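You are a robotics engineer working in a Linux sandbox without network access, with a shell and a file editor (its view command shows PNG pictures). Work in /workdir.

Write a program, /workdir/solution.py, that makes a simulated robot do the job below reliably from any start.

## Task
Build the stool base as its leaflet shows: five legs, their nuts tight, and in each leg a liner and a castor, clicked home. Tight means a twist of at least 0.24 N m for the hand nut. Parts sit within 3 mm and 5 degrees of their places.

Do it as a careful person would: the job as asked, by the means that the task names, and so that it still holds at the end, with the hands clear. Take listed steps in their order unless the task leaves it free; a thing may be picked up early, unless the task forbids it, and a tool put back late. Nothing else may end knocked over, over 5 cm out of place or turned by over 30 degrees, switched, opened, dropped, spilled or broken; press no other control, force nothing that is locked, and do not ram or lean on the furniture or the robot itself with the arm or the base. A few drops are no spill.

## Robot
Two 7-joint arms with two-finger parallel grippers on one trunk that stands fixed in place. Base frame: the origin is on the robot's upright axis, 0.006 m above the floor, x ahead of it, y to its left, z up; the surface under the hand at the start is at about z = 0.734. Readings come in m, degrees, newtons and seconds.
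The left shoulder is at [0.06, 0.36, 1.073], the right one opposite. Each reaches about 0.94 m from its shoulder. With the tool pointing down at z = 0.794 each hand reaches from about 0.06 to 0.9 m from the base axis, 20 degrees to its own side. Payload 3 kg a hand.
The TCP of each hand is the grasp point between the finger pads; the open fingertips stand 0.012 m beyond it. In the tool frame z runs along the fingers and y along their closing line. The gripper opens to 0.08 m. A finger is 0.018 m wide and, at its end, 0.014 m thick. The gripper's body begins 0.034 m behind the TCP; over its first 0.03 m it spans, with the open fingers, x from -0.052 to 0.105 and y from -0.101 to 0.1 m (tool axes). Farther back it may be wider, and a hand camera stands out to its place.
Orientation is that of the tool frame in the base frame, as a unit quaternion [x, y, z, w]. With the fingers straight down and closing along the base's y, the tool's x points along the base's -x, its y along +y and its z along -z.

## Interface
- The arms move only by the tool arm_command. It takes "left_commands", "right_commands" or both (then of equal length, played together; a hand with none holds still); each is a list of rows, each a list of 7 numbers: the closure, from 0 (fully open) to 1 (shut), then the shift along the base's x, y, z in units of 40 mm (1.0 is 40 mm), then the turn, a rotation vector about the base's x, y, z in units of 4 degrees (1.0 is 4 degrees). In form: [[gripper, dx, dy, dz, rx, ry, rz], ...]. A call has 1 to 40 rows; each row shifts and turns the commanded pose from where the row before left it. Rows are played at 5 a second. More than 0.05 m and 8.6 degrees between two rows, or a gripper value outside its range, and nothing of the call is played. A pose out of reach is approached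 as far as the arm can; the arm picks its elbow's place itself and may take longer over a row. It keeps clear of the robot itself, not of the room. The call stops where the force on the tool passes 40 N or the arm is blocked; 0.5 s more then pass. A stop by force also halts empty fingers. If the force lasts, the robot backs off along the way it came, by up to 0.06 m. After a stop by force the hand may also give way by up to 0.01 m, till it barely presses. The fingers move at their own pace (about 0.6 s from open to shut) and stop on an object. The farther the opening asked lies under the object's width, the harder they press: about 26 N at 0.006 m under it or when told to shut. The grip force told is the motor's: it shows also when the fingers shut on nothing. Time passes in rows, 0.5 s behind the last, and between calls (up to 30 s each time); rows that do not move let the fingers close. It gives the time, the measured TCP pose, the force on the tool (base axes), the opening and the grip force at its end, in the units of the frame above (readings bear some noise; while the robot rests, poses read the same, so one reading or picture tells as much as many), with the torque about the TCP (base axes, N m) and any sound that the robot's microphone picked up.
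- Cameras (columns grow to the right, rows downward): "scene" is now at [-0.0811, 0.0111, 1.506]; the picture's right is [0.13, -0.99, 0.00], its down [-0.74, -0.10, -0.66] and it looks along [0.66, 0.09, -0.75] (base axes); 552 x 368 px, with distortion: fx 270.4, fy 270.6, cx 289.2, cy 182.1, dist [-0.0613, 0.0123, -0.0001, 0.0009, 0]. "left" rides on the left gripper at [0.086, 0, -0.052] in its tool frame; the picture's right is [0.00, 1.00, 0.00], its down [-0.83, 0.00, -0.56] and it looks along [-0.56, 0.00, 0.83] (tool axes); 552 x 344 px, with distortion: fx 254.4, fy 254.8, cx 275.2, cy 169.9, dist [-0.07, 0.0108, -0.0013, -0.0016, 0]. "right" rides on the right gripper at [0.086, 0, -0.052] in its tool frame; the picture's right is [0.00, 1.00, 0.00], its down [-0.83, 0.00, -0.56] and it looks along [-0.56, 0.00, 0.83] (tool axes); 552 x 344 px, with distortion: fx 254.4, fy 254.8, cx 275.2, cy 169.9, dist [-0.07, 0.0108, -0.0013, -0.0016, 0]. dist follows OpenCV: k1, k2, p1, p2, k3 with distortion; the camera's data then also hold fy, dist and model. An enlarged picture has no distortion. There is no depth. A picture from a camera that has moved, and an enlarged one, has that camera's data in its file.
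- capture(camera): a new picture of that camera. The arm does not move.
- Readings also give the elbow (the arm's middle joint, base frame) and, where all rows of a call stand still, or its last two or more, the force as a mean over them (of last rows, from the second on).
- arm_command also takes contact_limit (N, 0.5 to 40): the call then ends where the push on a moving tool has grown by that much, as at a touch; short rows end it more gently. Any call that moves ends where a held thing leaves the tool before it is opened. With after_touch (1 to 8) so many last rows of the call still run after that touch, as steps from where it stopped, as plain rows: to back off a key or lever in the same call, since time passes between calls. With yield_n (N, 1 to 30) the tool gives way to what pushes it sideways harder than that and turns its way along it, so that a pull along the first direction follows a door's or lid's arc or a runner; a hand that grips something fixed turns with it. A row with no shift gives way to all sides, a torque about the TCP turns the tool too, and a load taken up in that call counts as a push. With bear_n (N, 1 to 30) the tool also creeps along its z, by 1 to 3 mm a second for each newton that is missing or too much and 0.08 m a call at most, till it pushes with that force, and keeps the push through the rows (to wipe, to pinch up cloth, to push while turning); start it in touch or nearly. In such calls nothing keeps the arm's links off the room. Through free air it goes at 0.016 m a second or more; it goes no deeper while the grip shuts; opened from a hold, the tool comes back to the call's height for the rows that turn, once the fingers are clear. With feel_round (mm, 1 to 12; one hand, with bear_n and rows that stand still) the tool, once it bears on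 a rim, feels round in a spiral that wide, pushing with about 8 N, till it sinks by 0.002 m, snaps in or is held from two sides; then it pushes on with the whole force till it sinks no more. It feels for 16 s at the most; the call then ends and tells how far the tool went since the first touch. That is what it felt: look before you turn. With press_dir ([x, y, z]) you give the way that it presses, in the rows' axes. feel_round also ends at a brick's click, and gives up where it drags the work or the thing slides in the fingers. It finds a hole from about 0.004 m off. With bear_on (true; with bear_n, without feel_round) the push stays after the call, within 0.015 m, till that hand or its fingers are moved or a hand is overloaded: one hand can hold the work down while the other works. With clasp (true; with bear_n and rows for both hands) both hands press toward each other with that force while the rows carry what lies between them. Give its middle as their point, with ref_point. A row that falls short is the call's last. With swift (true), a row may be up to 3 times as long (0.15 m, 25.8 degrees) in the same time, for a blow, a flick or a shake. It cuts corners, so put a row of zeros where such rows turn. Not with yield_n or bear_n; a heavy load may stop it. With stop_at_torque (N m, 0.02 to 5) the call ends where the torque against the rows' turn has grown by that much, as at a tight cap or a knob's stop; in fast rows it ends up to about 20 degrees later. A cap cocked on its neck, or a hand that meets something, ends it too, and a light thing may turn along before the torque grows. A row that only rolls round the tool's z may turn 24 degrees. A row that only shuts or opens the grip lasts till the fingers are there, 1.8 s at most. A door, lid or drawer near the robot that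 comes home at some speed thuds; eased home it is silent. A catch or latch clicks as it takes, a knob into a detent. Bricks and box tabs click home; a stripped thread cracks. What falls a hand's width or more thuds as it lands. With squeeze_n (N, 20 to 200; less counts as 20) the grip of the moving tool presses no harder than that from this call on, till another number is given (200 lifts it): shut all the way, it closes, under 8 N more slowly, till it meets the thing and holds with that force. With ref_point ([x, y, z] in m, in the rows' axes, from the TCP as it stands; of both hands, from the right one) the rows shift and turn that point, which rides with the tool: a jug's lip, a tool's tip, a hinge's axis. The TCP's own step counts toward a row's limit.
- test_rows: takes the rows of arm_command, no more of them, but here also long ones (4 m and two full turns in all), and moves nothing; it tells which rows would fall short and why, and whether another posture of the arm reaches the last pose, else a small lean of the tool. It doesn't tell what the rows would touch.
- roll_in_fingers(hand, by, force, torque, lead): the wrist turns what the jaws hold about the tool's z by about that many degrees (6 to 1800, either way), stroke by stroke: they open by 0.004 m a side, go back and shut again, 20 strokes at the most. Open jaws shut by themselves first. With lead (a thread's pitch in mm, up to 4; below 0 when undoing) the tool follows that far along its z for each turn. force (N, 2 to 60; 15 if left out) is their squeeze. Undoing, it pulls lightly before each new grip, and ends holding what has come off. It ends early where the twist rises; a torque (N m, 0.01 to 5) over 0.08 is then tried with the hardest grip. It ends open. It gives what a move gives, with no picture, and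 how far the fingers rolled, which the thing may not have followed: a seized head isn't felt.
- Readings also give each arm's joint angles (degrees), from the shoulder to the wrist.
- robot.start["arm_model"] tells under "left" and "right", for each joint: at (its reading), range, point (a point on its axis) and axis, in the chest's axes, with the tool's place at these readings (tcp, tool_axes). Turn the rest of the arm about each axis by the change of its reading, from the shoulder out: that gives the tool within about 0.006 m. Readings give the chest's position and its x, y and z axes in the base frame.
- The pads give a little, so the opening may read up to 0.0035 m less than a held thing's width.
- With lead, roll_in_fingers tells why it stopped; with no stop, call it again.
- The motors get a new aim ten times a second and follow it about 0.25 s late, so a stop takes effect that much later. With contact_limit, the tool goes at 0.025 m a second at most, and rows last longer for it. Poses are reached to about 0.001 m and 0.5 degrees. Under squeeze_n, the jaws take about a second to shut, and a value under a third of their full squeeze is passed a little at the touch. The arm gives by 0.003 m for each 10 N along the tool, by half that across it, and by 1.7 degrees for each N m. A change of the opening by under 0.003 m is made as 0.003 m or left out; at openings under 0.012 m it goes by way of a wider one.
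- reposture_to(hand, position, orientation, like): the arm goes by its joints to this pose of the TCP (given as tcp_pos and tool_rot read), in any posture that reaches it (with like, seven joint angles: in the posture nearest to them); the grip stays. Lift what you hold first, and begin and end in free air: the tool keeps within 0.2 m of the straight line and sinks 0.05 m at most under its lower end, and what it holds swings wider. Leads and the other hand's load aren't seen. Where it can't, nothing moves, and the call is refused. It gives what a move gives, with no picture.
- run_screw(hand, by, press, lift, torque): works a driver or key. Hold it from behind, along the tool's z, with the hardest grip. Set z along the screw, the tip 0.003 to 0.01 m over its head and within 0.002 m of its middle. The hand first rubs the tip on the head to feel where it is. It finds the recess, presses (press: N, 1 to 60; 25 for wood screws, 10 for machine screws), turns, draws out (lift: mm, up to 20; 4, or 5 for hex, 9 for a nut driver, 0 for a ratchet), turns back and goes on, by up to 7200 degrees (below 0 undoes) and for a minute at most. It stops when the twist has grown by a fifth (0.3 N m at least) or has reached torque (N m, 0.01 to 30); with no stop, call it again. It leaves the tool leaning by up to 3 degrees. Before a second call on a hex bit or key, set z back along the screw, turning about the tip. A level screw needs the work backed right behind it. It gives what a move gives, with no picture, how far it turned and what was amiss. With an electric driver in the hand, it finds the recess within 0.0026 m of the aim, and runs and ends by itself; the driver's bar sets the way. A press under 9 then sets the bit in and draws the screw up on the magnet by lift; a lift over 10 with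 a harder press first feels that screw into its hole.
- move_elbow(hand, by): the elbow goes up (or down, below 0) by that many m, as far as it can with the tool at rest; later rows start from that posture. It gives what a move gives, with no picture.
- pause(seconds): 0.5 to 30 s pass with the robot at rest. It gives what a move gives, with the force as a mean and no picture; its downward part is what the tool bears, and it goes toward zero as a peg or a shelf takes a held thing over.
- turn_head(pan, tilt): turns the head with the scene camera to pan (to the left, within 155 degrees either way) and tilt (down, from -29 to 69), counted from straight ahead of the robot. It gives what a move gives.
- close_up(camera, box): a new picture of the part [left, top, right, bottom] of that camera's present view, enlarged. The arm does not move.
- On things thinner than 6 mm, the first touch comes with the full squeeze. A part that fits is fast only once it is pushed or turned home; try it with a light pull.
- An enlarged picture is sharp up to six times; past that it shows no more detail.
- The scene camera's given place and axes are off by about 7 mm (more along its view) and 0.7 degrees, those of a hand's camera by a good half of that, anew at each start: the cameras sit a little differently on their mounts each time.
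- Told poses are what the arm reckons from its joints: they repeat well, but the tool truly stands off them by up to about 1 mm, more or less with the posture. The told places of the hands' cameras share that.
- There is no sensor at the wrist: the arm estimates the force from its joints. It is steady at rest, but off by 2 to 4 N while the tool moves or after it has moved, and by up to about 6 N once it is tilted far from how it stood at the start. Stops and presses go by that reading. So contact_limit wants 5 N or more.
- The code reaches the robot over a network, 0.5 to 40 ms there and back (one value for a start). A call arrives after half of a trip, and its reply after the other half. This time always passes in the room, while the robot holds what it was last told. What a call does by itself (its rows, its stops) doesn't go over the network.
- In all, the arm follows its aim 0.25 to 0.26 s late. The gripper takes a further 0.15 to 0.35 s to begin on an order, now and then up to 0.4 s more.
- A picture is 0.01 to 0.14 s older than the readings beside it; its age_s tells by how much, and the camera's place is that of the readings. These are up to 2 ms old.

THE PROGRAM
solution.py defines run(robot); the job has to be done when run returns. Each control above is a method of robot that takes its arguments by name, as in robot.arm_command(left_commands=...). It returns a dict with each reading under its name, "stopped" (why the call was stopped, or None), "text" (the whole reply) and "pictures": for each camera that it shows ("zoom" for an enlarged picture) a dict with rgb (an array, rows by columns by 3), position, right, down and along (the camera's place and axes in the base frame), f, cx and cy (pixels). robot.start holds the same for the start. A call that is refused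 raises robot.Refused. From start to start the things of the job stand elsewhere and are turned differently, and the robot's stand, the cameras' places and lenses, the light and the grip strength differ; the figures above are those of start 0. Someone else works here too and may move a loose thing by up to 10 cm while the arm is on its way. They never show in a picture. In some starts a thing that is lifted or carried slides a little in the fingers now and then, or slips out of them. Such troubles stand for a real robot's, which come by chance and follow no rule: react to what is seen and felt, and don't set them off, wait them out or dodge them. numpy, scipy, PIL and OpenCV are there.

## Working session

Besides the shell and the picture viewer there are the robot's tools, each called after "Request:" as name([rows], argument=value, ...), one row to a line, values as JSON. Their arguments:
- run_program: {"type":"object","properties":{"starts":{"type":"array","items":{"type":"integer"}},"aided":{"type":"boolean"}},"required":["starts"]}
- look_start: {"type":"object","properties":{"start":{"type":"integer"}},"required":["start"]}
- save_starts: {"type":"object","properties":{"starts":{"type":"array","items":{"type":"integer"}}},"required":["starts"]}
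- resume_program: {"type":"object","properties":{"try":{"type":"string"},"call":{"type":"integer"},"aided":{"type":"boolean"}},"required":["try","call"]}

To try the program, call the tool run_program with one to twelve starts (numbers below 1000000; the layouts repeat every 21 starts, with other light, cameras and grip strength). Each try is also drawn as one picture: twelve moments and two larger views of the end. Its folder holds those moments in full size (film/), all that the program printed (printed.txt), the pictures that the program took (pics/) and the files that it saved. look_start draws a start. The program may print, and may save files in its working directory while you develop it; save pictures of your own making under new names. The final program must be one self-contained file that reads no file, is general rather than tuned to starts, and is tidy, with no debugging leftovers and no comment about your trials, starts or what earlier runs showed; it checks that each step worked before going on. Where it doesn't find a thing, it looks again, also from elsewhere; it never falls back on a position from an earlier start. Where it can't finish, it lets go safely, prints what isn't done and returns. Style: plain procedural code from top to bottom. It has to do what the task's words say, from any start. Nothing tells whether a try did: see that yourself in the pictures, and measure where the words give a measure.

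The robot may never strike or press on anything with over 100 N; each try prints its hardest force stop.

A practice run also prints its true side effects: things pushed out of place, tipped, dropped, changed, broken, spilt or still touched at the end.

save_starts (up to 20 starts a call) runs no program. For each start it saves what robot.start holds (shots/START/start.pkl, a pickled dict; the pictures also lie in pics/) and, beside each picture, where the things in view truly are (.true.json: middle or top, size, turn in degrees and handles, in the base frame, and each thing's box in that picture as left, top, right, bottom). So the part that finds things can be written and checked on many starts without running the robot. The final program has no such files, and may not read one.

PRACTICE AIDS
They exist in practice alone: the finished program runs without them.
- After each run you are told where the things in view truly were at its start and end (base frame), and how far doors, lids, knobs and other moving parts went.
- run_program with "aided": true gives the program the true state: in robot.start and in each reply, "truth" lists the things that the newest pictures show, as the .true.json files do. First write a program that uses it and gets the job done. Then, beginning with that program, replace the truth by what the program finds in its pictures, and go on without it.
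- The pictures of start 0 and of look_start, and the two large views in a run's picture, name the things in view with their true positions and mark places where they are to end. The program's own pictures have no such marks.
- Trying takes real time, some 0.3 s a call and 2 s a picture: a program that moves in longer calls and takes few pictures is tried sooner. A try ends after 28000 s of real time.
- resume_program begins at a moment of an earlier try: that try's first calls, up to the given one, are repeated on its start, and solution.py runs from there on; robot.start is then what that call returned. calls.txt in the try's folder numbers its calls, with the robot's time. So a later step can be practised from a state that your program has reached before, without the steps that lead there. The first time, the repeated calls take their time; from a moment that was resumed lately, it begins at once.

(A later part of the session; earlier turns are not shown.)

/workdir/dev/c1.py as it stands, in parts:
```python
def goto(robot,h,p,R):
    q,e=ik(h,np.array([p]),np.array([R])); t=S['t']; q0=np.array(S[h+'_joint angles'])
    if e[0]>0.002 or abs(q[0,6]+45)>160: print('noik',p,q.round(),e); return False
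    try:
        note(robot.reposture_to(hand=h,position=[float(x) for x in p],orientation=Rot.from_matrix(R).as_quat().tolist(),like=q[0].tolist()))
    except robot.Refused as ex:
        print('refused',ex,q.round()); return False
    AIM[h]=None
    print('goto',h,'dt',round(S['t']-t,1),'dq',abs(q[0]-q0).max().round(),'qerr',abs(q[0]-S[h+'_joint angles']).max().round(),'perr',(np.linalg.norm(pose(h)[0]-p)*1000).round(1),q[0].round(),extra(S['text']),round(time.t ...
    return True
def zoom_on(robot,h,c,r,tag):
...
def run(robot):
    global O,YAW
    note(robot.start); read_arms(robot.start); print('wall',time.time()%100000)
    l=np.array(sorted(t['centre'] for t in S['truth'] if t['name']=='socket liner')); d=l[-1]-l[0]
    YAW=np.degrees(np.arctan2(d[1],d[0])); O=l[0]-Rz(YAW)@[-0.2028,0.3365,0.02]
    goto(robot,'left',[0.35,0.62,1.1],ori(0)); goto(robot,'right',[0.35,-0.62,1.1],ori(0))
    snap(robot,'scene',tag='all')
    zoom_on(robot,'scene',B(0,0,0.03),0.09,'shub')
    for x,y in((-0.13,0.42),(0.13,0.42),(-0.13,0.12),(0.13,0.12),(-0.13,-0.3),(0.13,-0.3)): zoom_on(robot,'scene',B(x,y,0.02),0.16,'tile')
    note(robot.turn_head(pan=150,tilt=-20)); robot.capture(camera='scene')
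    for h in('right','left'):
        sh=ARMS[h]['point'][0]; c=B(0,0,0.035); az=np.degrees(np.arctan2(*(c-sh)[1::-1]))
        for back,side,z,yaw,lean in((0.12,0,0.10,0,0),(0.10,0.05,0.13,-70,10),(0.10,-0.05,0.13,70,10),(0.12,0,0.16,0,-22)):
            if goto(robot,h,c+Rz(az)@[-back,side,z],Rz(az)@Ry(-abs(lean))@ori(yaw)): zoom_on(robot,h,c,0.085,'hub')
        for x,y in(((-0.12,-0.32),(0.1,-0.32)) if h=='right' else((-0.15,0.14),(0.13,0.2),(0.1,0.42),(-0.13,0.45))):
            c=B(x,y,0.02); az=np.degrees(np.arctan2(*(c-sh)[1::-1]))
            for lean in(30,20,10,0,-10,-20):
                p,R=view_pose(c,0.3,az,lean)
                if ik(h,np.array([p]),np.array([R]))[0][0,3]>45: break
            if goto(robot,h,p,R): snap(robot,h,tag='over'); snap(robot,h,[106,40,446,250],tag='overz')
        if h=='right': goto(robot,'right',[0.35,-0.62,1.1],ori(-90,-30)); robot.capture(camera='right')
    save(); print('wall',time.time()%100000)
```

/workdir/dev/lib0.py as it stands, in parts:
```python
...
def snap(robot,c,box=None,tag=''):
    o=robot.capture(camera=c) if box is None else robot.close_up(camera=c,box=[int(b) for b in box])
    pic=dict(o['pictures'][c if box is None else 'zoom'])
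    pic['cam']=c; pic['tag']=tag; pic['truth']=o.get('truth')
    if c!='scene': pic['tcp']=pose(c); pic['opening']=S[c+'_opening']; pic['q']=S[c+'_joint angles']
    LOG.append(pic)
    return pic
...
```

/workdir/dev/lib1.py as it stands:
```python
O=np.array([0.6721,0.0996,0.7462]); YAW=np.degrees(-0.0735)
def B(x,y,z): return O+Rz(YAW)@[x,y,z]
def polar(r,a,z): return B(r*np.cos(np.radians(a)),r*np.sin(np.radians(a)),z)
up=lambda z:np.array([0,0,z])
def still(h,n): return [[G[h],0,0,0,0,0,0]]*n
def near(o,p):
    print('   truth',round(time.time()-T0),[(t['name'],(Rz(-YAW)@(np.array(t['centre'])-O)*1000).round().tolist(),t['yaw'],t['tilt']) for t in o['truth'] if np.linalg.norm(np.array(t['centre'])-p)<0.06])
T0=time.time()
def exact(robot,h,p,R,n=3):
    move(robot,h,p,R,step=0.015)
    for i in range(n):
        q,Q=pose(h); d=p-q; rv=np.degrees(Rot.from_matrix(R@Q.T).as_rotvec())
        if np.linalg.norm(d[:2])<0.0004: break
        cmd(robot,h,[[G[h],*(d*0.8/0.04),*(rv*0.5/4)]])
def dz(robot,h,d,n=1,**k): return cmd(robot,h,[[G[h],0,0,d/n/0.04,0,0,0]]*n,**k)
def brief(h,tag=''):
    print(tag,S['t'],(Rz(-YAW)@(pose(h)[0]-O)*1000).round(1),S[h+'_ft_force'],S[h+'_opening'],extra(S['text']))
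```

View /tmp/a.png

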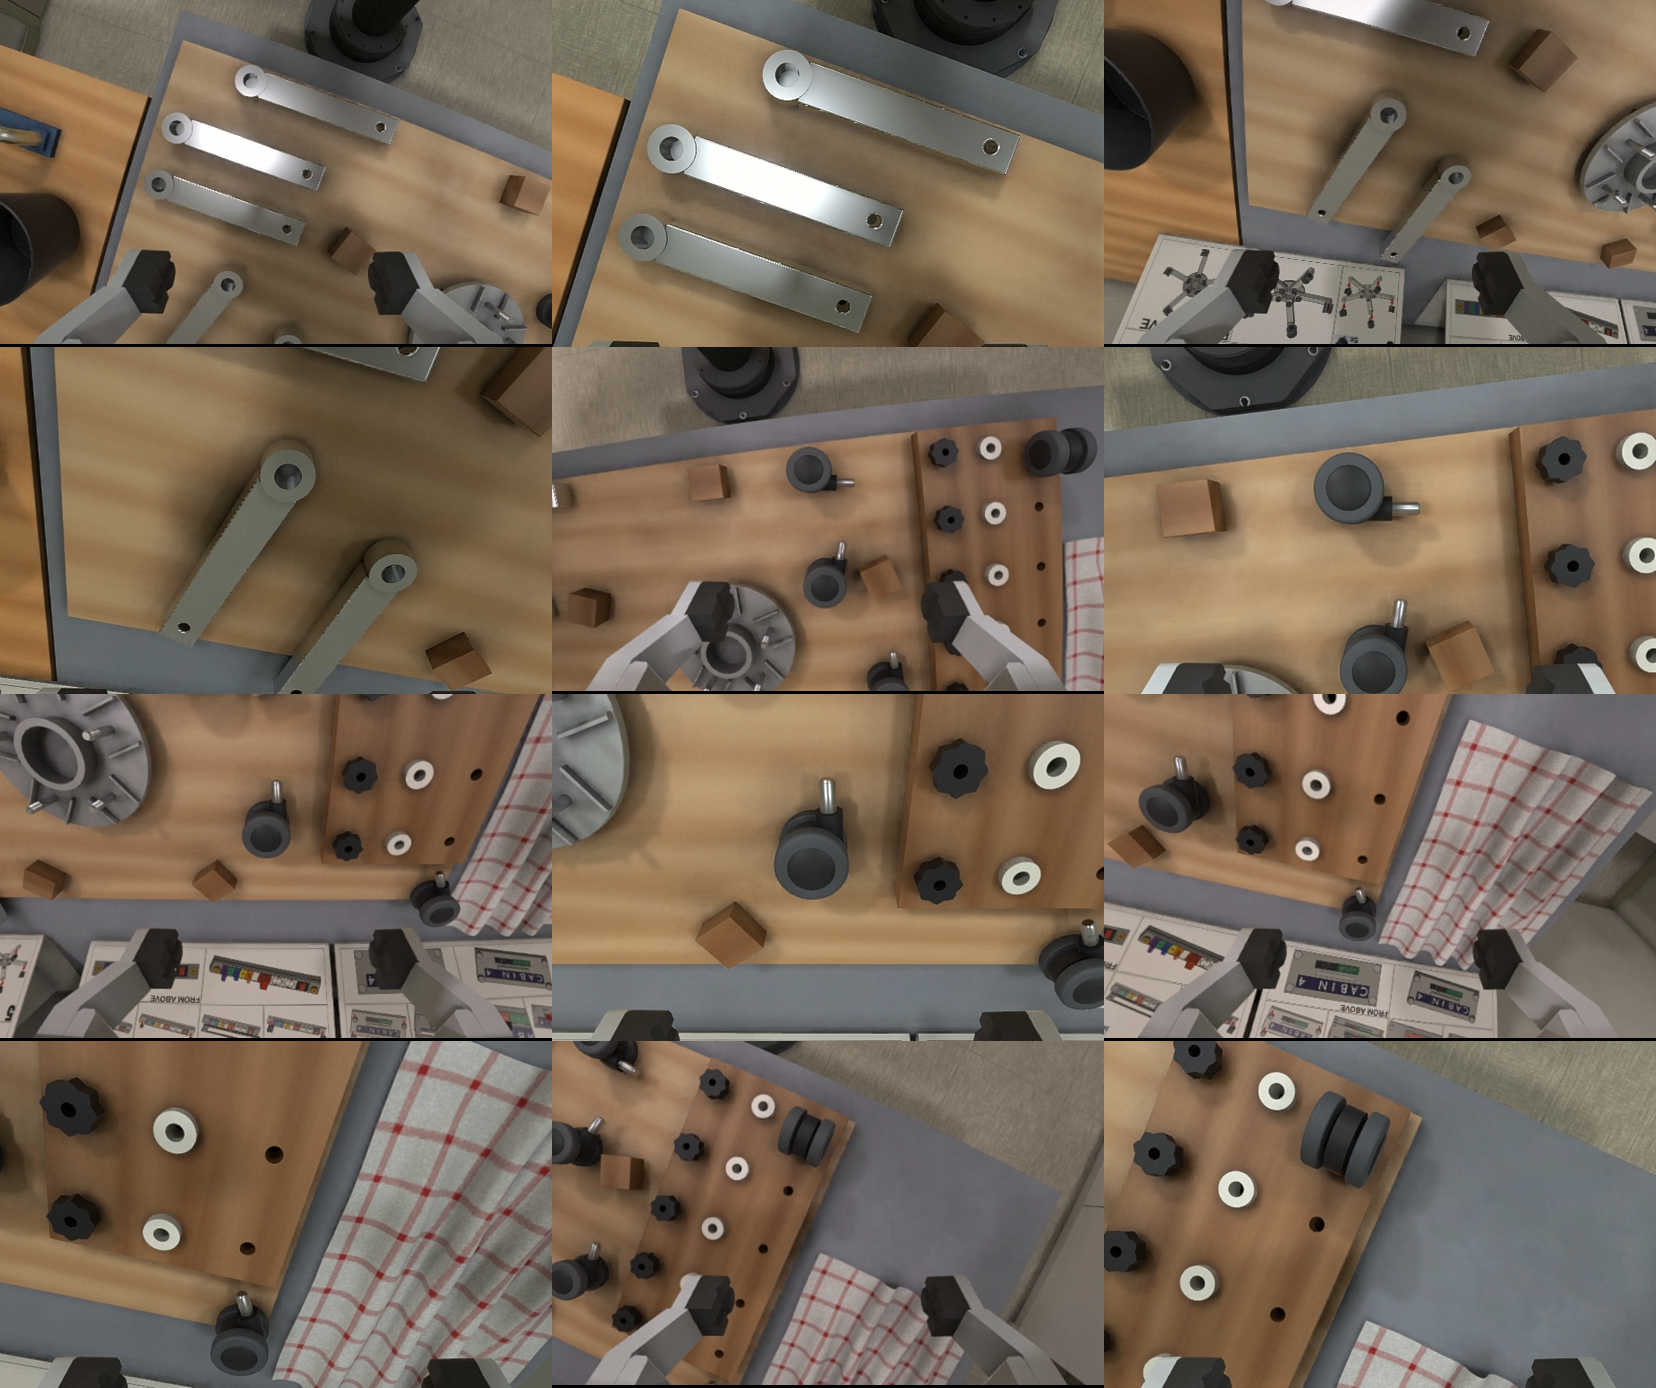

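```bash
cd /workdir/dev; python3 - <<'E'
s=open('c1.py').read()
s=s.replace("    print('goto',h,","    if 0: print('goto',h,")
s=s.replace("zoom_on(robot,h,c,0.085,'hub')","zoom_on(robot,h,c,0.085,'hub'); snap(robot,h,tag='hubw')")
s=s.replace("if goto(robot,h,p,R): snap(robot,h,tag='over'); snap(robot,h,[106,40,446,250],tag='overz')",
"""if goto(robot,h,p,R):
                k=snap(robot,h,tag='over')
                if h=='right': snap(robot,h,[106,40,446,250],tag='overz')
                for t in k['truth']:
                    d=np.array(t['centre'])-k['position']; u=np.array([d@k['right'],d@k['down']])/(d@k['along'])
                    if t['name']=='new castor' and abs(u[0])<0.6 and -0.45<u[1]<0.25: zoom_on(robot,h,np.array(t['centre']),0.065,'castor')""")
s=s.replace("print('noik',p,q.round(),e); ","")
open('c1.py','w').write(s)
E
cat lib0.py lib1.py kinlib.py c1.py > ../solution.py
```

```text
(no output)
```

Request:
run_program(starts=[21,22,25,27,29,30,31,32,33,34,35,36], aided=true)

```text
start 21: the program ran to its end; ended at 48 s after 58 calls; force stops 0; side effects: none; picture: runs/013_start21/film.png
truly, at the start (base frame, m): stool leg middle [0.446, -0.246, 0.767], turned -98.0 degrees; socket liner middle [0.495, 0.451, 0.775], turned -94.0 degrees; stool leg middle [0.51, -0.251, 0.767], turned -94.0 degrees; socket liner middle [0.57, 0.445, 0.775], turned -94.0 degrees; stool leg middle [0.58, -0.256, 0.767], turned -94.0 degrees; socket liner middle [0.646, 0.439, 0.775], turned -94.0 degrees; stool leg middle [0.65, -0.262, 0.767], turned -94.0 degrees; socket liner middle [0.722, 0.433, 0.775], turned -94.0 degrees; stool leg middle [0.819, -0.264, 0.767], turned -30.0 degrees; socket liner middle [0.798, 0.427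, 0.775], turned -94.0 degrees; hand nut middle [0.49, 0.392, 0.788], turned -94.0 degrees; new castor middle [0.514, 0.513, 0.797], turned -94.0 degrees; hand nut middle [0.566, 0.386, 0.788], turned -94.0 degrees; new castor middle [0.463, 0.295, 0.778], turned 98.0 degrees; hand nut middle [0.642, 0.38, 0.788], turned -94.0 degrees; new castor middle [0.624, 0.587, 0.766], turned 174.0 degrees
truly, at the end (base frame, m): socket liner middle [0.495, 0.451, 0.775], turned -94.0 degrees; socket liner middle [0.57, 0.445, 0.775], turned -94.0 degrees; socket liner middle [0.646, 0.439, 0.775], turned -94.0 degrees; socket liner middle [0.722, 0.433, 0.775], turned -94.0 degrees; hand nut middle [0.49, 0.392, 0.788], turned -94.0 degrees; new castor middle [0.514, 0.513, 0.797], turned -94.0 degrees; hand nut middle [0.566, 0.386, 0.788], turned -94.0 degrees; new castor middle [0.463, 0.295, 0.778], turned 98.0 degrees; hand nut middle [0.642, 0.38, 0.788], turned -94.0 degrees; new castor middle [0.624, 0.587, 0.766], turned 174.0 degrees; hand nut middle [0.717, 0.374, 0.788], turned -94.0 degrees; new castor middle [0.868, 0.402, 0.778], turned -135.0 degrees; hand nut middle [0.793, 0.368, 0.788], turned -94.0 degrees; new castor middle [0.812, 0.194, 0.778], turned -44.0 degrees; glass cloth middle [0.825, 0.683, 0.752], its own corners [[0.662, 0.816, 0.746], [0.642, 0.582, 0.744], [0.988, 0.542, 0.749], [1.004, 0.795, 0.748]], 68% lying open
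wall 25641.055310487747
wall 25699.225458860397

start 22: the program ran to its end; ended at 46 s after 57 calls; force stops 0; side effects: none; picture: runs/013_start22/film.png
truly, at the start (base frame, m): stool leg middle [0.479, -0.354, 0.754], turned -93.0 degrees; socket liner middle [0.517, 0.343, 0.762], turned -93.0 degrees; stool leg middle [0.553, -0.255, 0.754], turned -101.0 degrees; socket liner middle [0.593, 0.339, 0.762], turned -93.0 degrees; stool leg middle [0.619, -0.362, 0.754], turned -93.0 degrees; socket liner middle [0.669, 0.335, 0.762], turned -93.0 degrees; stool leg middle [0.711, -0.364, 0.754], turned -109.0 degrees; socket liner middle [0.745, 0.331, 0.762], turned -93.0 degrees; stool leg middle [0.881, -0.281, 0.754], turned 157.0 degrees; socket liner middle [0.82, 0.327, 0.762], turned -93.0 degrees; hand nut middle [0.514, 0.285, 0.774], turned -93.0 degrees; new castor middle [0.541, 0.192, 0.764], turned -138.0 degrees; hand nut middle [0.59, 0.28, 0.774], turned -93.0 degrees; new castor middle [0.609, 0.47, 0.757], turned 86.0 degrees; hand nut middle [0.666, 0.276, 0.774], turned -93.0 degrees; new castor middle [0.686, 0.397, 0.783], turned -93.0 degrees
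truly, at the end (base frame, m): socket liner middle [0.517, 0.343, 0.762], turned -93.0 degrees; socket liner middle [0.593, 0.339, 0.762], turned -93.0 degrees; socket liner middle [0.669, 0.335, 0.762], turned -93.0 degrees; socket liner middle [0.82, 0.327, 0.762], turned -93.0 degrees; hand nut middle [0.514, 0.285, 0.774], turned -93.0 degrees; new castor middle [0.541, 0.192, 0.764], turned -138.0 degrees; hand nut middle [0.59, 0.28, 0.774], turned -93.0 degrees; new castor middle [0.609, 0.47, 0.757], turned 86.0 degrees; hand nut middle [0.666, 0.276, 0.774], turned -93.0 degrees; new castor middle [0.686, 0.397, 0.783], turned -93.0 degrees; hand nut middle [0.741, 0.272, 0.774], turned -93.0 degrees; new castor middle [0.737, 0.219, 0.764], turned 148.0 degrees; new castor middle [0.91, 0.295, 0.764], turned -91.0 degrees; glass cloth middle [0.84, 0.584, 0.739], its own corners [[0.675, 0.713, 0.732], [0.66, 0.465, 0.733], [1.007, 0.448, 0.735], [1.018, 0.699, 0.735]], 69% lying open; lever middle [0.607, -0.692, 0.767], turned -93.0 degrees
wall 25636.01092982292
wall 25688.572187423706

start 25: the program ran to its end; ended at 49 s after 56 calls; force stops 0; side effects: none; picture: runs/013_start25/film.png
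truly, at the start (base frame, m): stool leg middle [0.536, -0.209, 0.769], turned -86.0 degrees; socket liner middle [0.488, 0.488, 0.777], turned -86.0 degrees; stool leg middle [0.606, -0.204, 0.769], turned -86.0 degrees; socket liner middle [0.564, 0.493, 0.777], turned -86.0 degrees; stool leg middle [0.675, -0.2, 0.769], turned -86.0 degrees; socket liner middle [0.64, 0.498, 0.777], turned -86.0 degrees; stool leg middle [0.745, -0.195, 0.769], turned -86.0 degrees; socket liner middle [0.716, 0.503, 0.777], turned -86.0 degrees; stool leg middle [0.877, -0.076, 0.769], turned 56.0 degrees; socket liner middle [0.791, 0.508, 0.777], turned -86.0 degrees; hand nut middle [0.492, 0.429, 0.79], turned -86.0 degrees; new castor middle [0.582, 0.378, 0.78], turned -141.0 degrees; hand nut middle [0.568, 0.434, 0.79], turned -86.0 degrees; new castor middle [0.469, 0.341, 0.78], turned 168.0 degrees; hand nut middle [0.644, 0.439, 0.79], turned -86.0 degrees; new castor middle [0.65, 0.562, 0.798], turned -86.0 degrees
truly, at the end (base frame, m): socket liner middle [0.488, 0.488, 0.777], turned -86.0 degrees; socket liner middle [0.564, 0.493, 0.777], turned -86.0 degrees; socket liner middle [0.64, 0.498, 0.777], turned -86.0 degrees; socket liner middle [0.716, 0.503, 0.777], turned -86.0 degrees; hand nut middle [0.492, 0.429, 0.79], turned -86.0 degrees; new castor middle [0.582, 0.378, 0.78], turned -141.0 degrees; hand nut middle [0.568, 0.434, 0.79], turned -86.0 degrees; new castor middle [0.469, 0.341, 0.78], turned 168.0 degrees; hand nut middle [0.644, 0.439, 0.79], turned -86.0 degrees; new castor middle [0.65, 0.562, 0.798], turned -86.0 degrees; hand nut middle [0.72, 0.444, 0.79], turned -86.0 degrees; new castor middle [0.726, 0.567, 0.798], turned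 -86.0 degrees; hand nut middle [0.795, 0.45, 0.79], turned -86.0 degrees; new castor middle [0.702, 0.362, 0.78], turned -130.0 degrees; glass cloth middle [0.78, 0.765, 0.754], its own corners [[0.6, 0.874, 0.747], [0.615, 0.626, 0.748], [0.962, 0.651, 0.75], [0.942, 0.902, 0.75]], 69% lying open
wall 25616.44092464447
wall 25671.50689482689

start 27: the program ran to its end; ended at 48 s after 57 calls; force stops 0; side effects: none; picture: runs/013_start27/film.png
truly, at the start (base frame, m): stool leg middle [0.43, -0.168, 0.765], turned 84.0 degrees; socket liner middle [0.448, 0.412, 0.773], turned -92.0 degrees; stool leg middle [0.5, -0.288, 0.765], turned -92.0 degrees; socket liner middle [0.524, 0.41, 0.773], turned -92.0 degrees; stool leg middle [0.57, -0.29, 0.765], turned -92.0 degrees; socket liner middle [0.6, 0.408, 0.773], turned -92.0 degrees; stool leg middle [0.66, -0.219, 0.765], turned -93.0 degrees; socket liner middle [0.676, 0.406, 0.773], turned -92.0 degrees; stool leg middle [0.746, -0.282, 0.765], turned -111.0 degrees; socket liner middle [0.752, 0.404, 0.773], turned -92.0 degrees; hand nut middle [0.447, 0.353, 0.785], turned -92.0 degrees; new castor middle [0.464, 0.474, 0.794], turned -92.0 degrees; hand nut middle [0.523, 0.351, 0.785], turned -92.0 degrees; new castor middle [0.504, 0.291, 0.775], turned -90.0 degrees; hand nut middle [0.599, 0.349, 0.785], turned -92.0 degrees; new castor middle [0.616, 0.47, 0.794], turned -92.0 degrees
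truly, at the end (base frame, m): socket liner middle [0.448, 0.412, 0.773], turned -92.0 degrees; socket liner middle [0.524, 0.41, 0.773], turned -92.0 degrees; socket liner middle [0.6, 0.408, 0.773], turned -92.0 degrees; hand nut middle [0.447, 0.353, 0.785], turned -92.0 degrees; new castor middle [0.464, 0.474, 0.794], turned -92.0 degrees; hand nut middle [0.523, 0.351, 0.785], turned -92.0 degrees; new castor middle [0.504, 0.291, 0.775], turned -90.0 degrees; hand nut middle [0.599, 0.349, 0.785], turned -92.0 degrees; new castor middle [0.616, 0.47, 0.794], turned -92.0 degrees; hand nut middle [0.675, 0.347, 0.785], turned -92.0 degrees; new castor middle [0.845, 0.406, 0.775], turned -162.0 degrees; hand nut middle [0.75, 0.345, 0.785], turned -92.0 degrees; new castor middle [0.825, 0.488, 0.775], turned 151.0 degrees; glass cloth middle [0.765, 0.66, 0.75], its own corners [[0.596, 0.785, 0.743], [0.588, 0.537, 0.744], [0.936, 0.53, 0.746], [0.939, 0.781, 0.746]], 69% lying open; lever middle [0.566, -0.621, 0.778], turned -92.0 degrees
wall 25659.485409021378
wall 25711.860010385513

start 29: the program ran to its end; ended at 54 s after 56 calls; force stops 0; side effects: none; picture: runs/013_start29/film.png
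truly, at the start (base frame, m): stool leg middle [0.453, -0.089, 0.758], turned 93.0 degrees; socket liner middle [0.431, 0.497, 0.766], turned -89.0 degrees; stool leg middle [0.512, -0.201, 0.758], turned -89.0 degrees; socket liner middle [0.507, 0.498, 0.766], turned -89.0 degrees; stool leg middle [0.582, -0.2, 0.758], turned -89.0 degrees; socket liner middle [0.583, 0.499, 0.766], turned -89.0 degrees; stool leg middle [0.652, -0.199, 0.758], turned -89.0 degrees; socket liner middle [0.659, 0.5, 0.766], turned -89.0 degrees; stool leg middle [0.778, -0.166, 0.758], turned -99.0 degrees; socket liner middle [0.735, 0.501, 0.766], turned -89.0 degrees; hand nut middle [0.432, 0.438, 0.779], turned -89.0 degrees; new castor middle [0.406, 0.625, 0.761], turned 100.0 degrees; hand nut middle [0.508, 0.439, 0.779], turned -89.0 degrees; new castor middle [0.521, 0.561, 0.787], turned -89.0 degrees; hand nut middle [0.584, 0.44, 0.779], turned -89.0 degrees; new castor middle [0.518, 0.378, 0.769], turned -97.0 degrees
truly, at the end (base frame, m): socket liner middle [0.431, 0.497, 0.766], turned -89.0 degrees; socket liner middle [0.507, 0.498, 0.766], turned -89.0 degrees; socket liner middle [0.583, 0.499, 0.766], turned -89.0 degrees; socket liner middle [0.659, 0.5, 0.766], turned -89.0 degrees; socket liner middle [0.735, 0.501, 0.766], turned -89.0 degrees; hand nut middle [0.432, 0.438, 0.779], turned -89.0 degrees; new castor middle [0.406, 0.625, 0.761], turned 100.0 degrees; hand nut middle [0.508, 0.439, 0.779], turned -89.0 degrees; new castor middle [0.521, 0.561, 0.787], turned -89.0 degrees; hand nut middle [0.584, 0.44, 0.779], turned -89.0 degrees; new castor middle [0.518, 0.378, 0.769], turned -97.0 degrees; hand nut middle [0.66, 0.441,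 0.779], turned -89.0 degrees; new castor middle [0.673, 0.563, 0.787], turned -89.0 degrees; hand nut middle [0.736, 0.442, 0.779], turned -89.0 degrees; new castor middle [0.855, 0.311, 0.768], turned 1.0 degrees; glass cloth middle [0.737, 0.758, 0.743], its own corners [[0.564, 0.876, 0.736], [0.565, 0.628, 0.737], [0.913, 0.635, 0.739], [0.907, 0.886, 0.739]], 69% lying open
wall 25658.93744969368
wall 25715.26947593689

start 30: the program ran to its end; ended at 49 s after 57 calls; force stops 0; side effects: none; picture: runs/013_start30/film.png
truly, at the start (base frame, m): stool leg middle [0.423, -0.321, 0.755], turned -92.0 degrees; socket liner middle [0.451, 0.377, 0.763], turned -92.0 degrees; stool leg middle [0.492, -0.324, 0.755], turned -92.0 degrees; socket liner middle [0.527, 0.374, 0.763], turned -92.0 degrees; stool leg middle [0.561, -0.393, 0.755], turned -98.0 degrees; socket liner middle [0.603, 0.37, 0.763], turned -92.0 degrees; stool leg middle [0.689, -0.203, 0.755], turned 87.0 degrees; socket liner middle [0.679, 0.367, 0.763], turned -92.0 degrees; stool leg middle [0.804, -0.222, 0.755], turned 114.0 degrees; socket liner middle [0.755, 0.364, 0.763], turned -92.0 degrees; hand nut middle [0.449, 0.318, 0.776], turned -92.0 degrees; new castor middle [0.444, 0.504, 0.76], turned 91.0 degrees; hand nut middle [0.524, 0.315, 0.776], turned -92.0 degrees; new castor middle [0.435, 0.162, 0.766], turned 86.0 degrees; hand nut middle [0.6, 0.312, 0.776], turned -92.0 degrees; new castor middle [0.519, 0.218, 0.766], turned -27.0 degrees
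truly, at the end (base frame, m): socket liner middle [0.451, 0.377, 0.763], turned -92.0 degrees; socket liner middle [0.527, 0.374, 0.763], turned -92.0 degrees; socket liner middle [0.603, 0.37, 0.763], turned -92.0 degrees; hand nut middle [0.449, 0.318, 0.776], turned -92.0 degrees; new castor middle [0.444, 0.504, 0.76], turned 91.0 degrees; hand nut middle [0.524, 0.315, 0.776], turned -92.0 degrees; new castor middle [0.435, 0.162, 0.766], turned 86.0 degrees; hand nut middle [0.6, 0.312, 0.776], turned -92.0 degrees; new castor middle [0.519, 0.218, 0.766], turned -27.0 degrees; hand nut middle [0.676, 0.308, 0.776], turned -92.0 degrees; hand nut middle [0.752, 0.305, 0.776], turned -92.0 degrees; new castor middle [0.858, 0.267, 0.766], turned 10.0 degrees; glass cloth middle [0.771, 0.621, 0.74], its own corners [[0.604, 0.748, 0.734], [0.592, 0.5, 0.734], [0.94, 0.488, 0.737], [0.947, 0.739, 0.737]], 69% lying open; lever middle [0.554, -0.658, 0.768], turned -92.0 degrees
wall 25640.331352472305
wall 25698.163559913635

start 31: the program ran to its end; ended at 47 s after 56 calls; force stops 0; side effects: none; picture: runs/013_start31/film.png
truly, at the start (base frame, m): stool leg middle [0.517, -0.338, 0.758], turned -84.0 degrees; socket liner middle [0.45, 0.358, 0.766], turned -84.0 degrees; stool leg middle [0.587, -0.331, 0.758], turned -84.0 degrees; socket liner middle [0.525, 0.365, 0.766], turned -84.0 degrees; stool leg middle [0.657, -0.324, 0.758], turned -84.0 degrees; socket liner middle [0.601, 0.372, 0.766], turned -84.0 degrees; stool leg middle [0.728, -0.224, 0.758], turned -82.0 degrees; socket liner middle [0.676, 0.38, 0.766], turned -84.0 degrees; stool leg middle [0.8, -0.225, 0.758], turned -79.0 degrees; socket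 liner middle [0.752, 0.387, 0.766], turned -84.0 degrees; hand nut middle [0.455, 0.299, 0.778], turned -84.0 degrees; new castor middle [0.517, 0.17, 0.768], turned -128.0 degrees; hand nut middle [0.531, 0.306, 0.778], turned -84.0 degrees; new castor middle [0.449, 0.493, 0.756], turned 8.0 degrees; hand nut middle [0.607, 0.314, 0.778], turned -84.0 degrees; new castor middle [0.618, 0.238, 0.781], turned 95.0 degrees
truly, at the end (base frame, m): socket liner middle [0.45, 0.358, 0.766], turned -84.0 degrees; socket liner middle [0.525, 0.365, 0.766], turned -84.0 degrees; socket liner middle [0.601, 0.372, 0.766], turned -84.0 degrees; socket liner middle [0.752, 0.387, 0.766], turned -84.0 degrees; hand nut middle [0.455, 0.299, 0.778], turned -84.0 degrees; new castor middle [0.517, 0.17, 0.768], turned -128.0 degrees; hand nut middle [0.531, 0.306, 0.778], turned -84.0 degrees; new castor middle [0.449, 0.493, 0.756], turned 8.0 degrees; hand nut middle [0.607, 0.314, 0.778], turned -84.0 degrees; new castor middle [0.618, 0.238, 0.781], turned 95.0 degrees; hand nut middle [0.682, 0.321, 0.778], turned -84.0 degrees; new castor middle [0.711, 0.236, 0.768], turned -18.0 degrees; hand nut middle [0.758, 0.328, 0.778], turned -84.0 degrees; glass cloth middle [0.733, 0.644, 0.743], its own corners [[0.55, 0.747, 0.736], [0.573, 0.499, 0.736], [0.919, 0.535, 0.739], [0.891, 0.785, 0.739]], 69% lying open
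wall 25659.577170848846
wall 25713.439286470413

start 32: the program ran to its end; ended at 48 s after 57 calls; force stops 0; side effects: none; picture: runs/013_start32/film.png
truly, at the start (base frame, m): stool leg middle [0.464, -0.162, 0.765], turned -85.0 degrees; socket liner middle [0.406, 0.534, 0.773], turned -85.0 degrees; stool leg middle [0.534, -0.157, 0.765], turned -85.0 degrees; socket liner middle [0.482, 0.54, 0.773], turned -85.0 degrees; stool leg middle [0.6, -0.179, 0.765], turned 97.0 degrees; socket liner middle [0.557, 0.546, 0.773], turned -85.0 degrees; stool leg middle [0.673, -0.145, 0.765], turned -85.0 degrees; socket liner middle [0.633, 0.553, 0.773], turned -85.0 degrees; stool leg middle [0.8, -0.086, 0.765], turned -64.0 degrees; socket liner middle [0.709, 0.559, 0.773], turned -85.0 degrees; hand nut middle [0.411, 0.475, 0.785], turned -85.0 degrees; new castor middle [0.415, 0.598, 0.794], turned -85.0 degrees; hand nut middle [0.487, 0.481, 0.785], turned -85.0 degrees; new castor middle [0.457, 0.293, 0.775], turned 20.0 degrees; hand nut middle [0.562, 0.488, 0.785], turned -85.0 degrees; new castor middle [0.611, 0.676, 0.764], turned 118.0 degrees
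truly, at the end (base frame, m): socket liner middle [0.406, 0.534, 0.773], turned -85.0 degrees; socket liner middle [0.482, 0.54, 0.773], turned -85.0 degrees; socket liner middle [0.557, 0.546, 0.773], turned -85.0 degrees; socket liner middle [0.633, 0.553, 0.773], turned -85.0 degrees; socket liner middle [0.709, 0.559, 0.773], turned -85.0 degrees; hand nut middle [0.411, 0.475, 0.785], turned -85.0 degrees; new castor middle [0.415, 0.598, 0.794], turned -85.0 degrees; hand nut middle [0.487, 0.481, 0.785], turned -85.0 degrees; new castor middle [0.457, 0.293, 0.775], turned 20.0 degrees; hand nut middle [0.562, 0.488, 0.785], turned -85.0 degrees; new castor middle [0.611, 0.676, 0.764], turned 118.0 degrees; hand nut middle [0.638, 0.494, 0.785], turned -85.0 degrees; new castor middle [0.742, 0.351, 0.775], turned -94.0 degrees; hand nut middle [0.714, 0.5, 0.785], turned -85.0 degrees; new castor middle [0.802, 0.617, 0.775], turned 0.0 degrees; glass cloth middle [0.694, 0.815, 0.75], its own corners [[0.512, 0.921, 0.743], [0.537, 0.669, 0.743], [0.878, 0.704, 0.746], [0.854, 0.955, 0.746]], 69% lying open
wall 25620.107836723328
wall 25674.63923764229

start 33: the program ran to its end; ended at 49 s after 55 calls; force stops 0; side effects: none; picture: runs/013_start33/film.png
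truly, at the start (base frame, m): stool leg middle [0.493, -0.223, 0.77], turned -84.0 degrees; socket liner middle [0.421, 0.472, 0.778], turned -84.0 degrees; stool leg middle [0.563, -0.216, 0.77], turned -84.0 degrees; socket liner middle [0.497, 0.479, 0.778], turned -84.0 degrees; stool leg middle [0.632, -0.209, 0.77], turned -84.0 degrees; socket liner middle [0.572, 0.487, 0.778], turned -84.0 degrees; stool leg middle [0.704, -0.193, 0.77], turned 106.0 degrees; socket liner middle [0.648, 0.495, 0.778], turned -84.0 degrees; stool leg middle [0.848, -0.124, 0.77], turned -118.0 degrees; socket liner middle [0.723, 0.503, 0.778], turned -84.0 degrees; hand nut middle [0.427, 0.413, 0.791], turned -84.0 degrees; new castor middle [0.438, 0.636, 0.769], turned 176.0 degrees; hand nut middle [0.503, 0.421, 0.791], turned -84.0 degrees; new castor middle [0.542, 0.575, 0.794], turned -164.0 degrees; hand nut middle [0.578, 0.429, 0.791], turned -84.0 degrees; new castor middle [0.587, 0.283, 0.781], turned 144.0 degrees
truly, at the end (base frame, m): socket liner middle [0.421, 0.472, 0.778], turned -84.0 degrees; socket liner middle [0.497, 0.479, 0.778], turned -84.0 degrees; socket liner middle [0.572, 0.487, 0.778], turned -84.0 degrees; socket liner middle [0.648, 0.495, 0.778], turned -84.0 degrees; hand nut middle [0.427, 0.413, 0.791], turned -84.0 degrees; new castor middle [0.438, 0.636, 0.769], turned 176.0 degrees; hand nut middle [0.503, 0.421, 0.791], turned -84.0 degrees; new castor middle [0.542, 0.575, 0.794], turned -164.0 degrees; hand nut middle [0.578, 0.429, 0.791], turned -84.0 degrees; new castor middle [0.587, 0.283, 0.781], turned 144.0 degrees; hand nut middle [0.654, 0.436, 0.791], turned -84.0 degrees; new castor middle [0.811, 0.556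, 0.781], turned 47.0 degrees; hand nut middle [0.729, 0.444, 0.791], turned -84.0 degrees; new castor middle [0.844, 0.364, 0.781], turned -51.0 degrees; glass cloth middle [0.703, 0.759, 0.755], its own corners [[0.52, 0.861, 0.749], [0.543, 0.614, 0.749], [0.889, 0.652, 0.752], [0.86, 0.902, 0.751]], 69% lying open
wall 25618.98091673851
wall 25671.735352277756

start 34: the program ran to its end; ended at 48 s after 58 calls; force stops 0; side effects: none; picture: runs/013_start34/film.png
truly, at the start (base frame, m): stool leg middle [0.494, -0.2, 0.768], turned -85.0 degrees; socket liner middle [0.533, 0.469, 0.776], turned -93.0 degrees; stool leg middle [0.566, -0.232, 0.768], turned -93.0 degrees; socket liner middle [0.609, 0.465, 0.776], turned -93.0 degrees; stool leg middle [0.636, -0.236, 0.768], turned -93.0 degrees; socket liner middle [0.685, 0.461, 0.776], turned -93.0 degrees; stool leg middle [0.706, -0.239, 0.768], turned -93.0 degrees; socket liner middle [0.761, 0.457, 0.776], turned -93.0 degrees; stool leg middle [0.807, -0.187, 0.768], turned 78.0 degrees; socket liner middle [0.837, 0.453, 0.776], turned -93.0 degrees; hand nut middle [0.53, 0.41, 0.789], turned -93.0 degrees; new castor middle [0.481, 0.271, 0.779], turned -174.0 degrees; hand nut middle [0.606, 0.406, 0.789], turned -93.0 degrees; new castor middle [0.584, 0.608, 0.767], turned -41.0 degrees; hand nut middle [0.682, 0.402, 0.789], turned -93.0 degrees; new castor middle [0.596, 0.294, 0.779], turned 108.0 degrees
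truly, at the end (base frame, m): socket liner middle [0.533, 0.469, 0.776], turned -93.0 degrees; socket liner middle [0.609, 0.465, 0.776], turned -93.0 degrees; socket liner middle [0.685, 0.461, 0.776], turned -93.0 degrees; socket liner middle [0.761, 0.457, 0.776], turned -93.0 degrees; hand nut middle [0.53, 0.41, 0.789], turned -93.0 degrees; new castor middle [0.481, 0.271, 0.779], turned -174.0 degrees; hand nut middle [0.606, 0.406, 0.789], turned -93.0 degrees; new castor middle [0.584, 0.608, 0.767], turned -41.0 degrees; hand nut middle [0.682, 0.402, 0.789], turned -93.0 degrees; new castor middle [0.596, 0.294, 0.779], turned 108.0 degrees; hand nut middle [0.758, 0.398, 0.789], turned -93.0 degrees; new castor middle [0.918, 0.405, 0.779], turned -92.0 degrees; hand nut middle [0.834, 0.394, 0.789], turned -93.0 degrees; new castor middle [0.908, 0.274, 0.779], turned 96.0 degrees; glass cloth middle [0.857, 0.71, 0.753], its own corners [[0.692, 0.839, 0.746], [0.676, 0.591, 0.747], [1.024, 0.574, 0.75], [1.034, 0.825, 0.749]], 69% lying open
wall 25640.40288710594
wall 25695.717493534088

start 35: the program ran to its end; ended at 49 s after 58 calls; force stops 0; side effects: none; picture: runs/013_start35/film.png
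truly, at the start (base frame, m): stool leg middle [0.443, -0.324, 0.761], turned -94.0 degrees; socket liner middle [0.491, 0.373, 0.769], turned -94.0 degrees; stool leg middle [0.492, -0.183, 0.761], turned -11.0 degrees; socket liner middle [0.567, 0.368, 0.769], turned -94.0 degrees; stool leg middle [0.559, -0.363, 0.761], turned -106.0 degrees; socket liner middle [0.643, 0.363, 0.769], turned -94.0 degrees; stool leg middle [0.82, -0.351, 0.761], turned -78.0 degrees; socket liner middle [0.719, 0.358, 0.769], turned -94.0 degrees; stool leg middle [0.695, -0.255, 0.761], turned -119.0 degrees; socket liner middle [0.794, 0.352, 0.769], turned -94.0 degrees; hand nut middle [0.487, 0.314, 0.782], turned -94.0 degrees; new castor middle [0.51, 0.435, 0.79], turned -94.0 degrees; hand nut middle [0.563, 0.309, 0.782], turned -94.0 degrees; new castor middle [0.461, 0.215, 0.772], turned -162.0 degrees; hand nut middle [0.639, 0.304, 0.782], turned -94.0 degrees; new castor middle [0.579, 0.497, 0.76], turned -48.0 degrees
truly, at the end (base frame, m): socket liner middle [0.491, 0.373, 0.769], turned -94.0 degrees; socket liner middle [0.567, 0.368, 0.769], turned -94.0 degrees; socket liner middle [0.643, 0.363, 0.769], turned -94.0 degrees; socket liner middle [0.794, 0.352, 0.769], turned -94.0 degrees; hand nut middle [0.487, 0.314, 0.782], turned -94.0 degrees; new castor middle [0.51, 0.435, 0.79], turned -94.0 degrees; hand nut middle [0.563, 0.309, 0.782], turned -94.0 degrees; new castor middle [0.461, 0.215, 0.772], turned -162.0 degrees; hand nut middle [0.639, 0.304, 0.782], turned -94.0 degrees; new castor middle [0.579, 0.497, 0.76], turned -48.0 degrees; hand nut middle [0.714, 0.299, 0.782], turned -94.0 degrees; new castor middle [0.856, 0.332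, 0.772], turned -118.0 degrees; hand nut middle [0.79, 0.293, 0.782], turned -94.0 degrees; new castor middle [0.856, 0.184, 0.772], turned -168.0 degrees; glass cloth middle [0.818, 0.608, 0.746], its own corners [[0.655, 0.74, 0.739], [0.636, 0.493, 0.74], [0.983, 0.47, 0.742], [0.998, 0.722, 0.742]], 69% lying open; lever middle [0.565, -0.664, 0.774], turned -94.0 degrees
wall 25619.598170042038
wall 25673.926160812378

start 36: the program ran to its end; ended at 52 s after 58 calls; force stops 0; side effects: none; picture: runs/013_start36/film.png
truly, at the start (base frame, m): stool leg middle [0.546, -0.332, 0.763], turned -84.0 degrees; socket liner middle [0.478, 0.364, 0.771], turned -84.0 degrees; stool leg middle [0.616, -0.325, 0.763], turned -84.0 degrees; socket liner middle [0.553, 0.371, 0.771], turned -84.0 degrees; stool leg middle [0.686, -0.318, 0.763], turned -84.0 degrees; socket liner middle [0.629, 0.378, 0.771], turned -84.0 degrees; stool leg middle [0.755, -0.311, 0.763], turned -84.0 degrees; socket liner middle [0.705, 0.386, 0.771], turned -84.0 degrees; stool leg middle [0.898, -0.201, 0.763], turned -12.0 degrees; socket liner middle [0.78, 0.393, 0.771], turned -84.0 degrees; hand nut middle [0.483, 0.305, 0.783], turned -84.0 degrees; new castor middle [0.547, 0.072, 0.775], turned 161.0 degrees; hand nut middle [0.559, 0.312, 0.783], turned -84.0 degrees; new castor middle [0.499, 0.141, 0.773], turned 125.0 degrees; hand nut middle [0.635, 0.32, 0.783], turned -84.0 degrees; new castor middle [0.482, 0.497, 0.765], turned 84.0 degrees
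truly, at the end (base frame, m): socket liner middle [0.478, 0.364, 0.771], turned -84.0 degrees; socket liner middle [0.553, 0.371, 0.771], turned -84.0 degrees; socket liner middle [0.629, 0.378, 0.771], turned -84.0 degrees; socket liner middle [0.78, 0.393, 0.771], turned -84.0 degrees; hand nut middle [0.483, 0.305, 0.783], turned -84.0 degrees; new castor middle [0.547, 0.072, 0.775], turned 161.0 degrees; hand nut middle [0.559, 0.312, 0.783], turned -84.0 degrees; new castor middle [0.499, 0.141, 0.773], turned 125.0 degrees; hand nut middle [0.635, 0.32, 0.783], turned -84.0 degrees; new castor middle [0.482, 0.497, 0.765], turned 84.0 degrees; hand nut middle [0.71, 0.327, 0.783], turned -84.0 degrees; new castor middle [0.699, 0.196, 0.773], turned -146.0 degrees; glass cloth middle [0.761, 0.65, 0.748], its own corners [[0.578, 0.753, 0.741], [0.6, 0.506, 0.742], [0.947, 0.541, 0.744], [0.919, 0.791, 0.744]], 69% lying open
wall 25656.943653583527
wall 25712.671047449112
```

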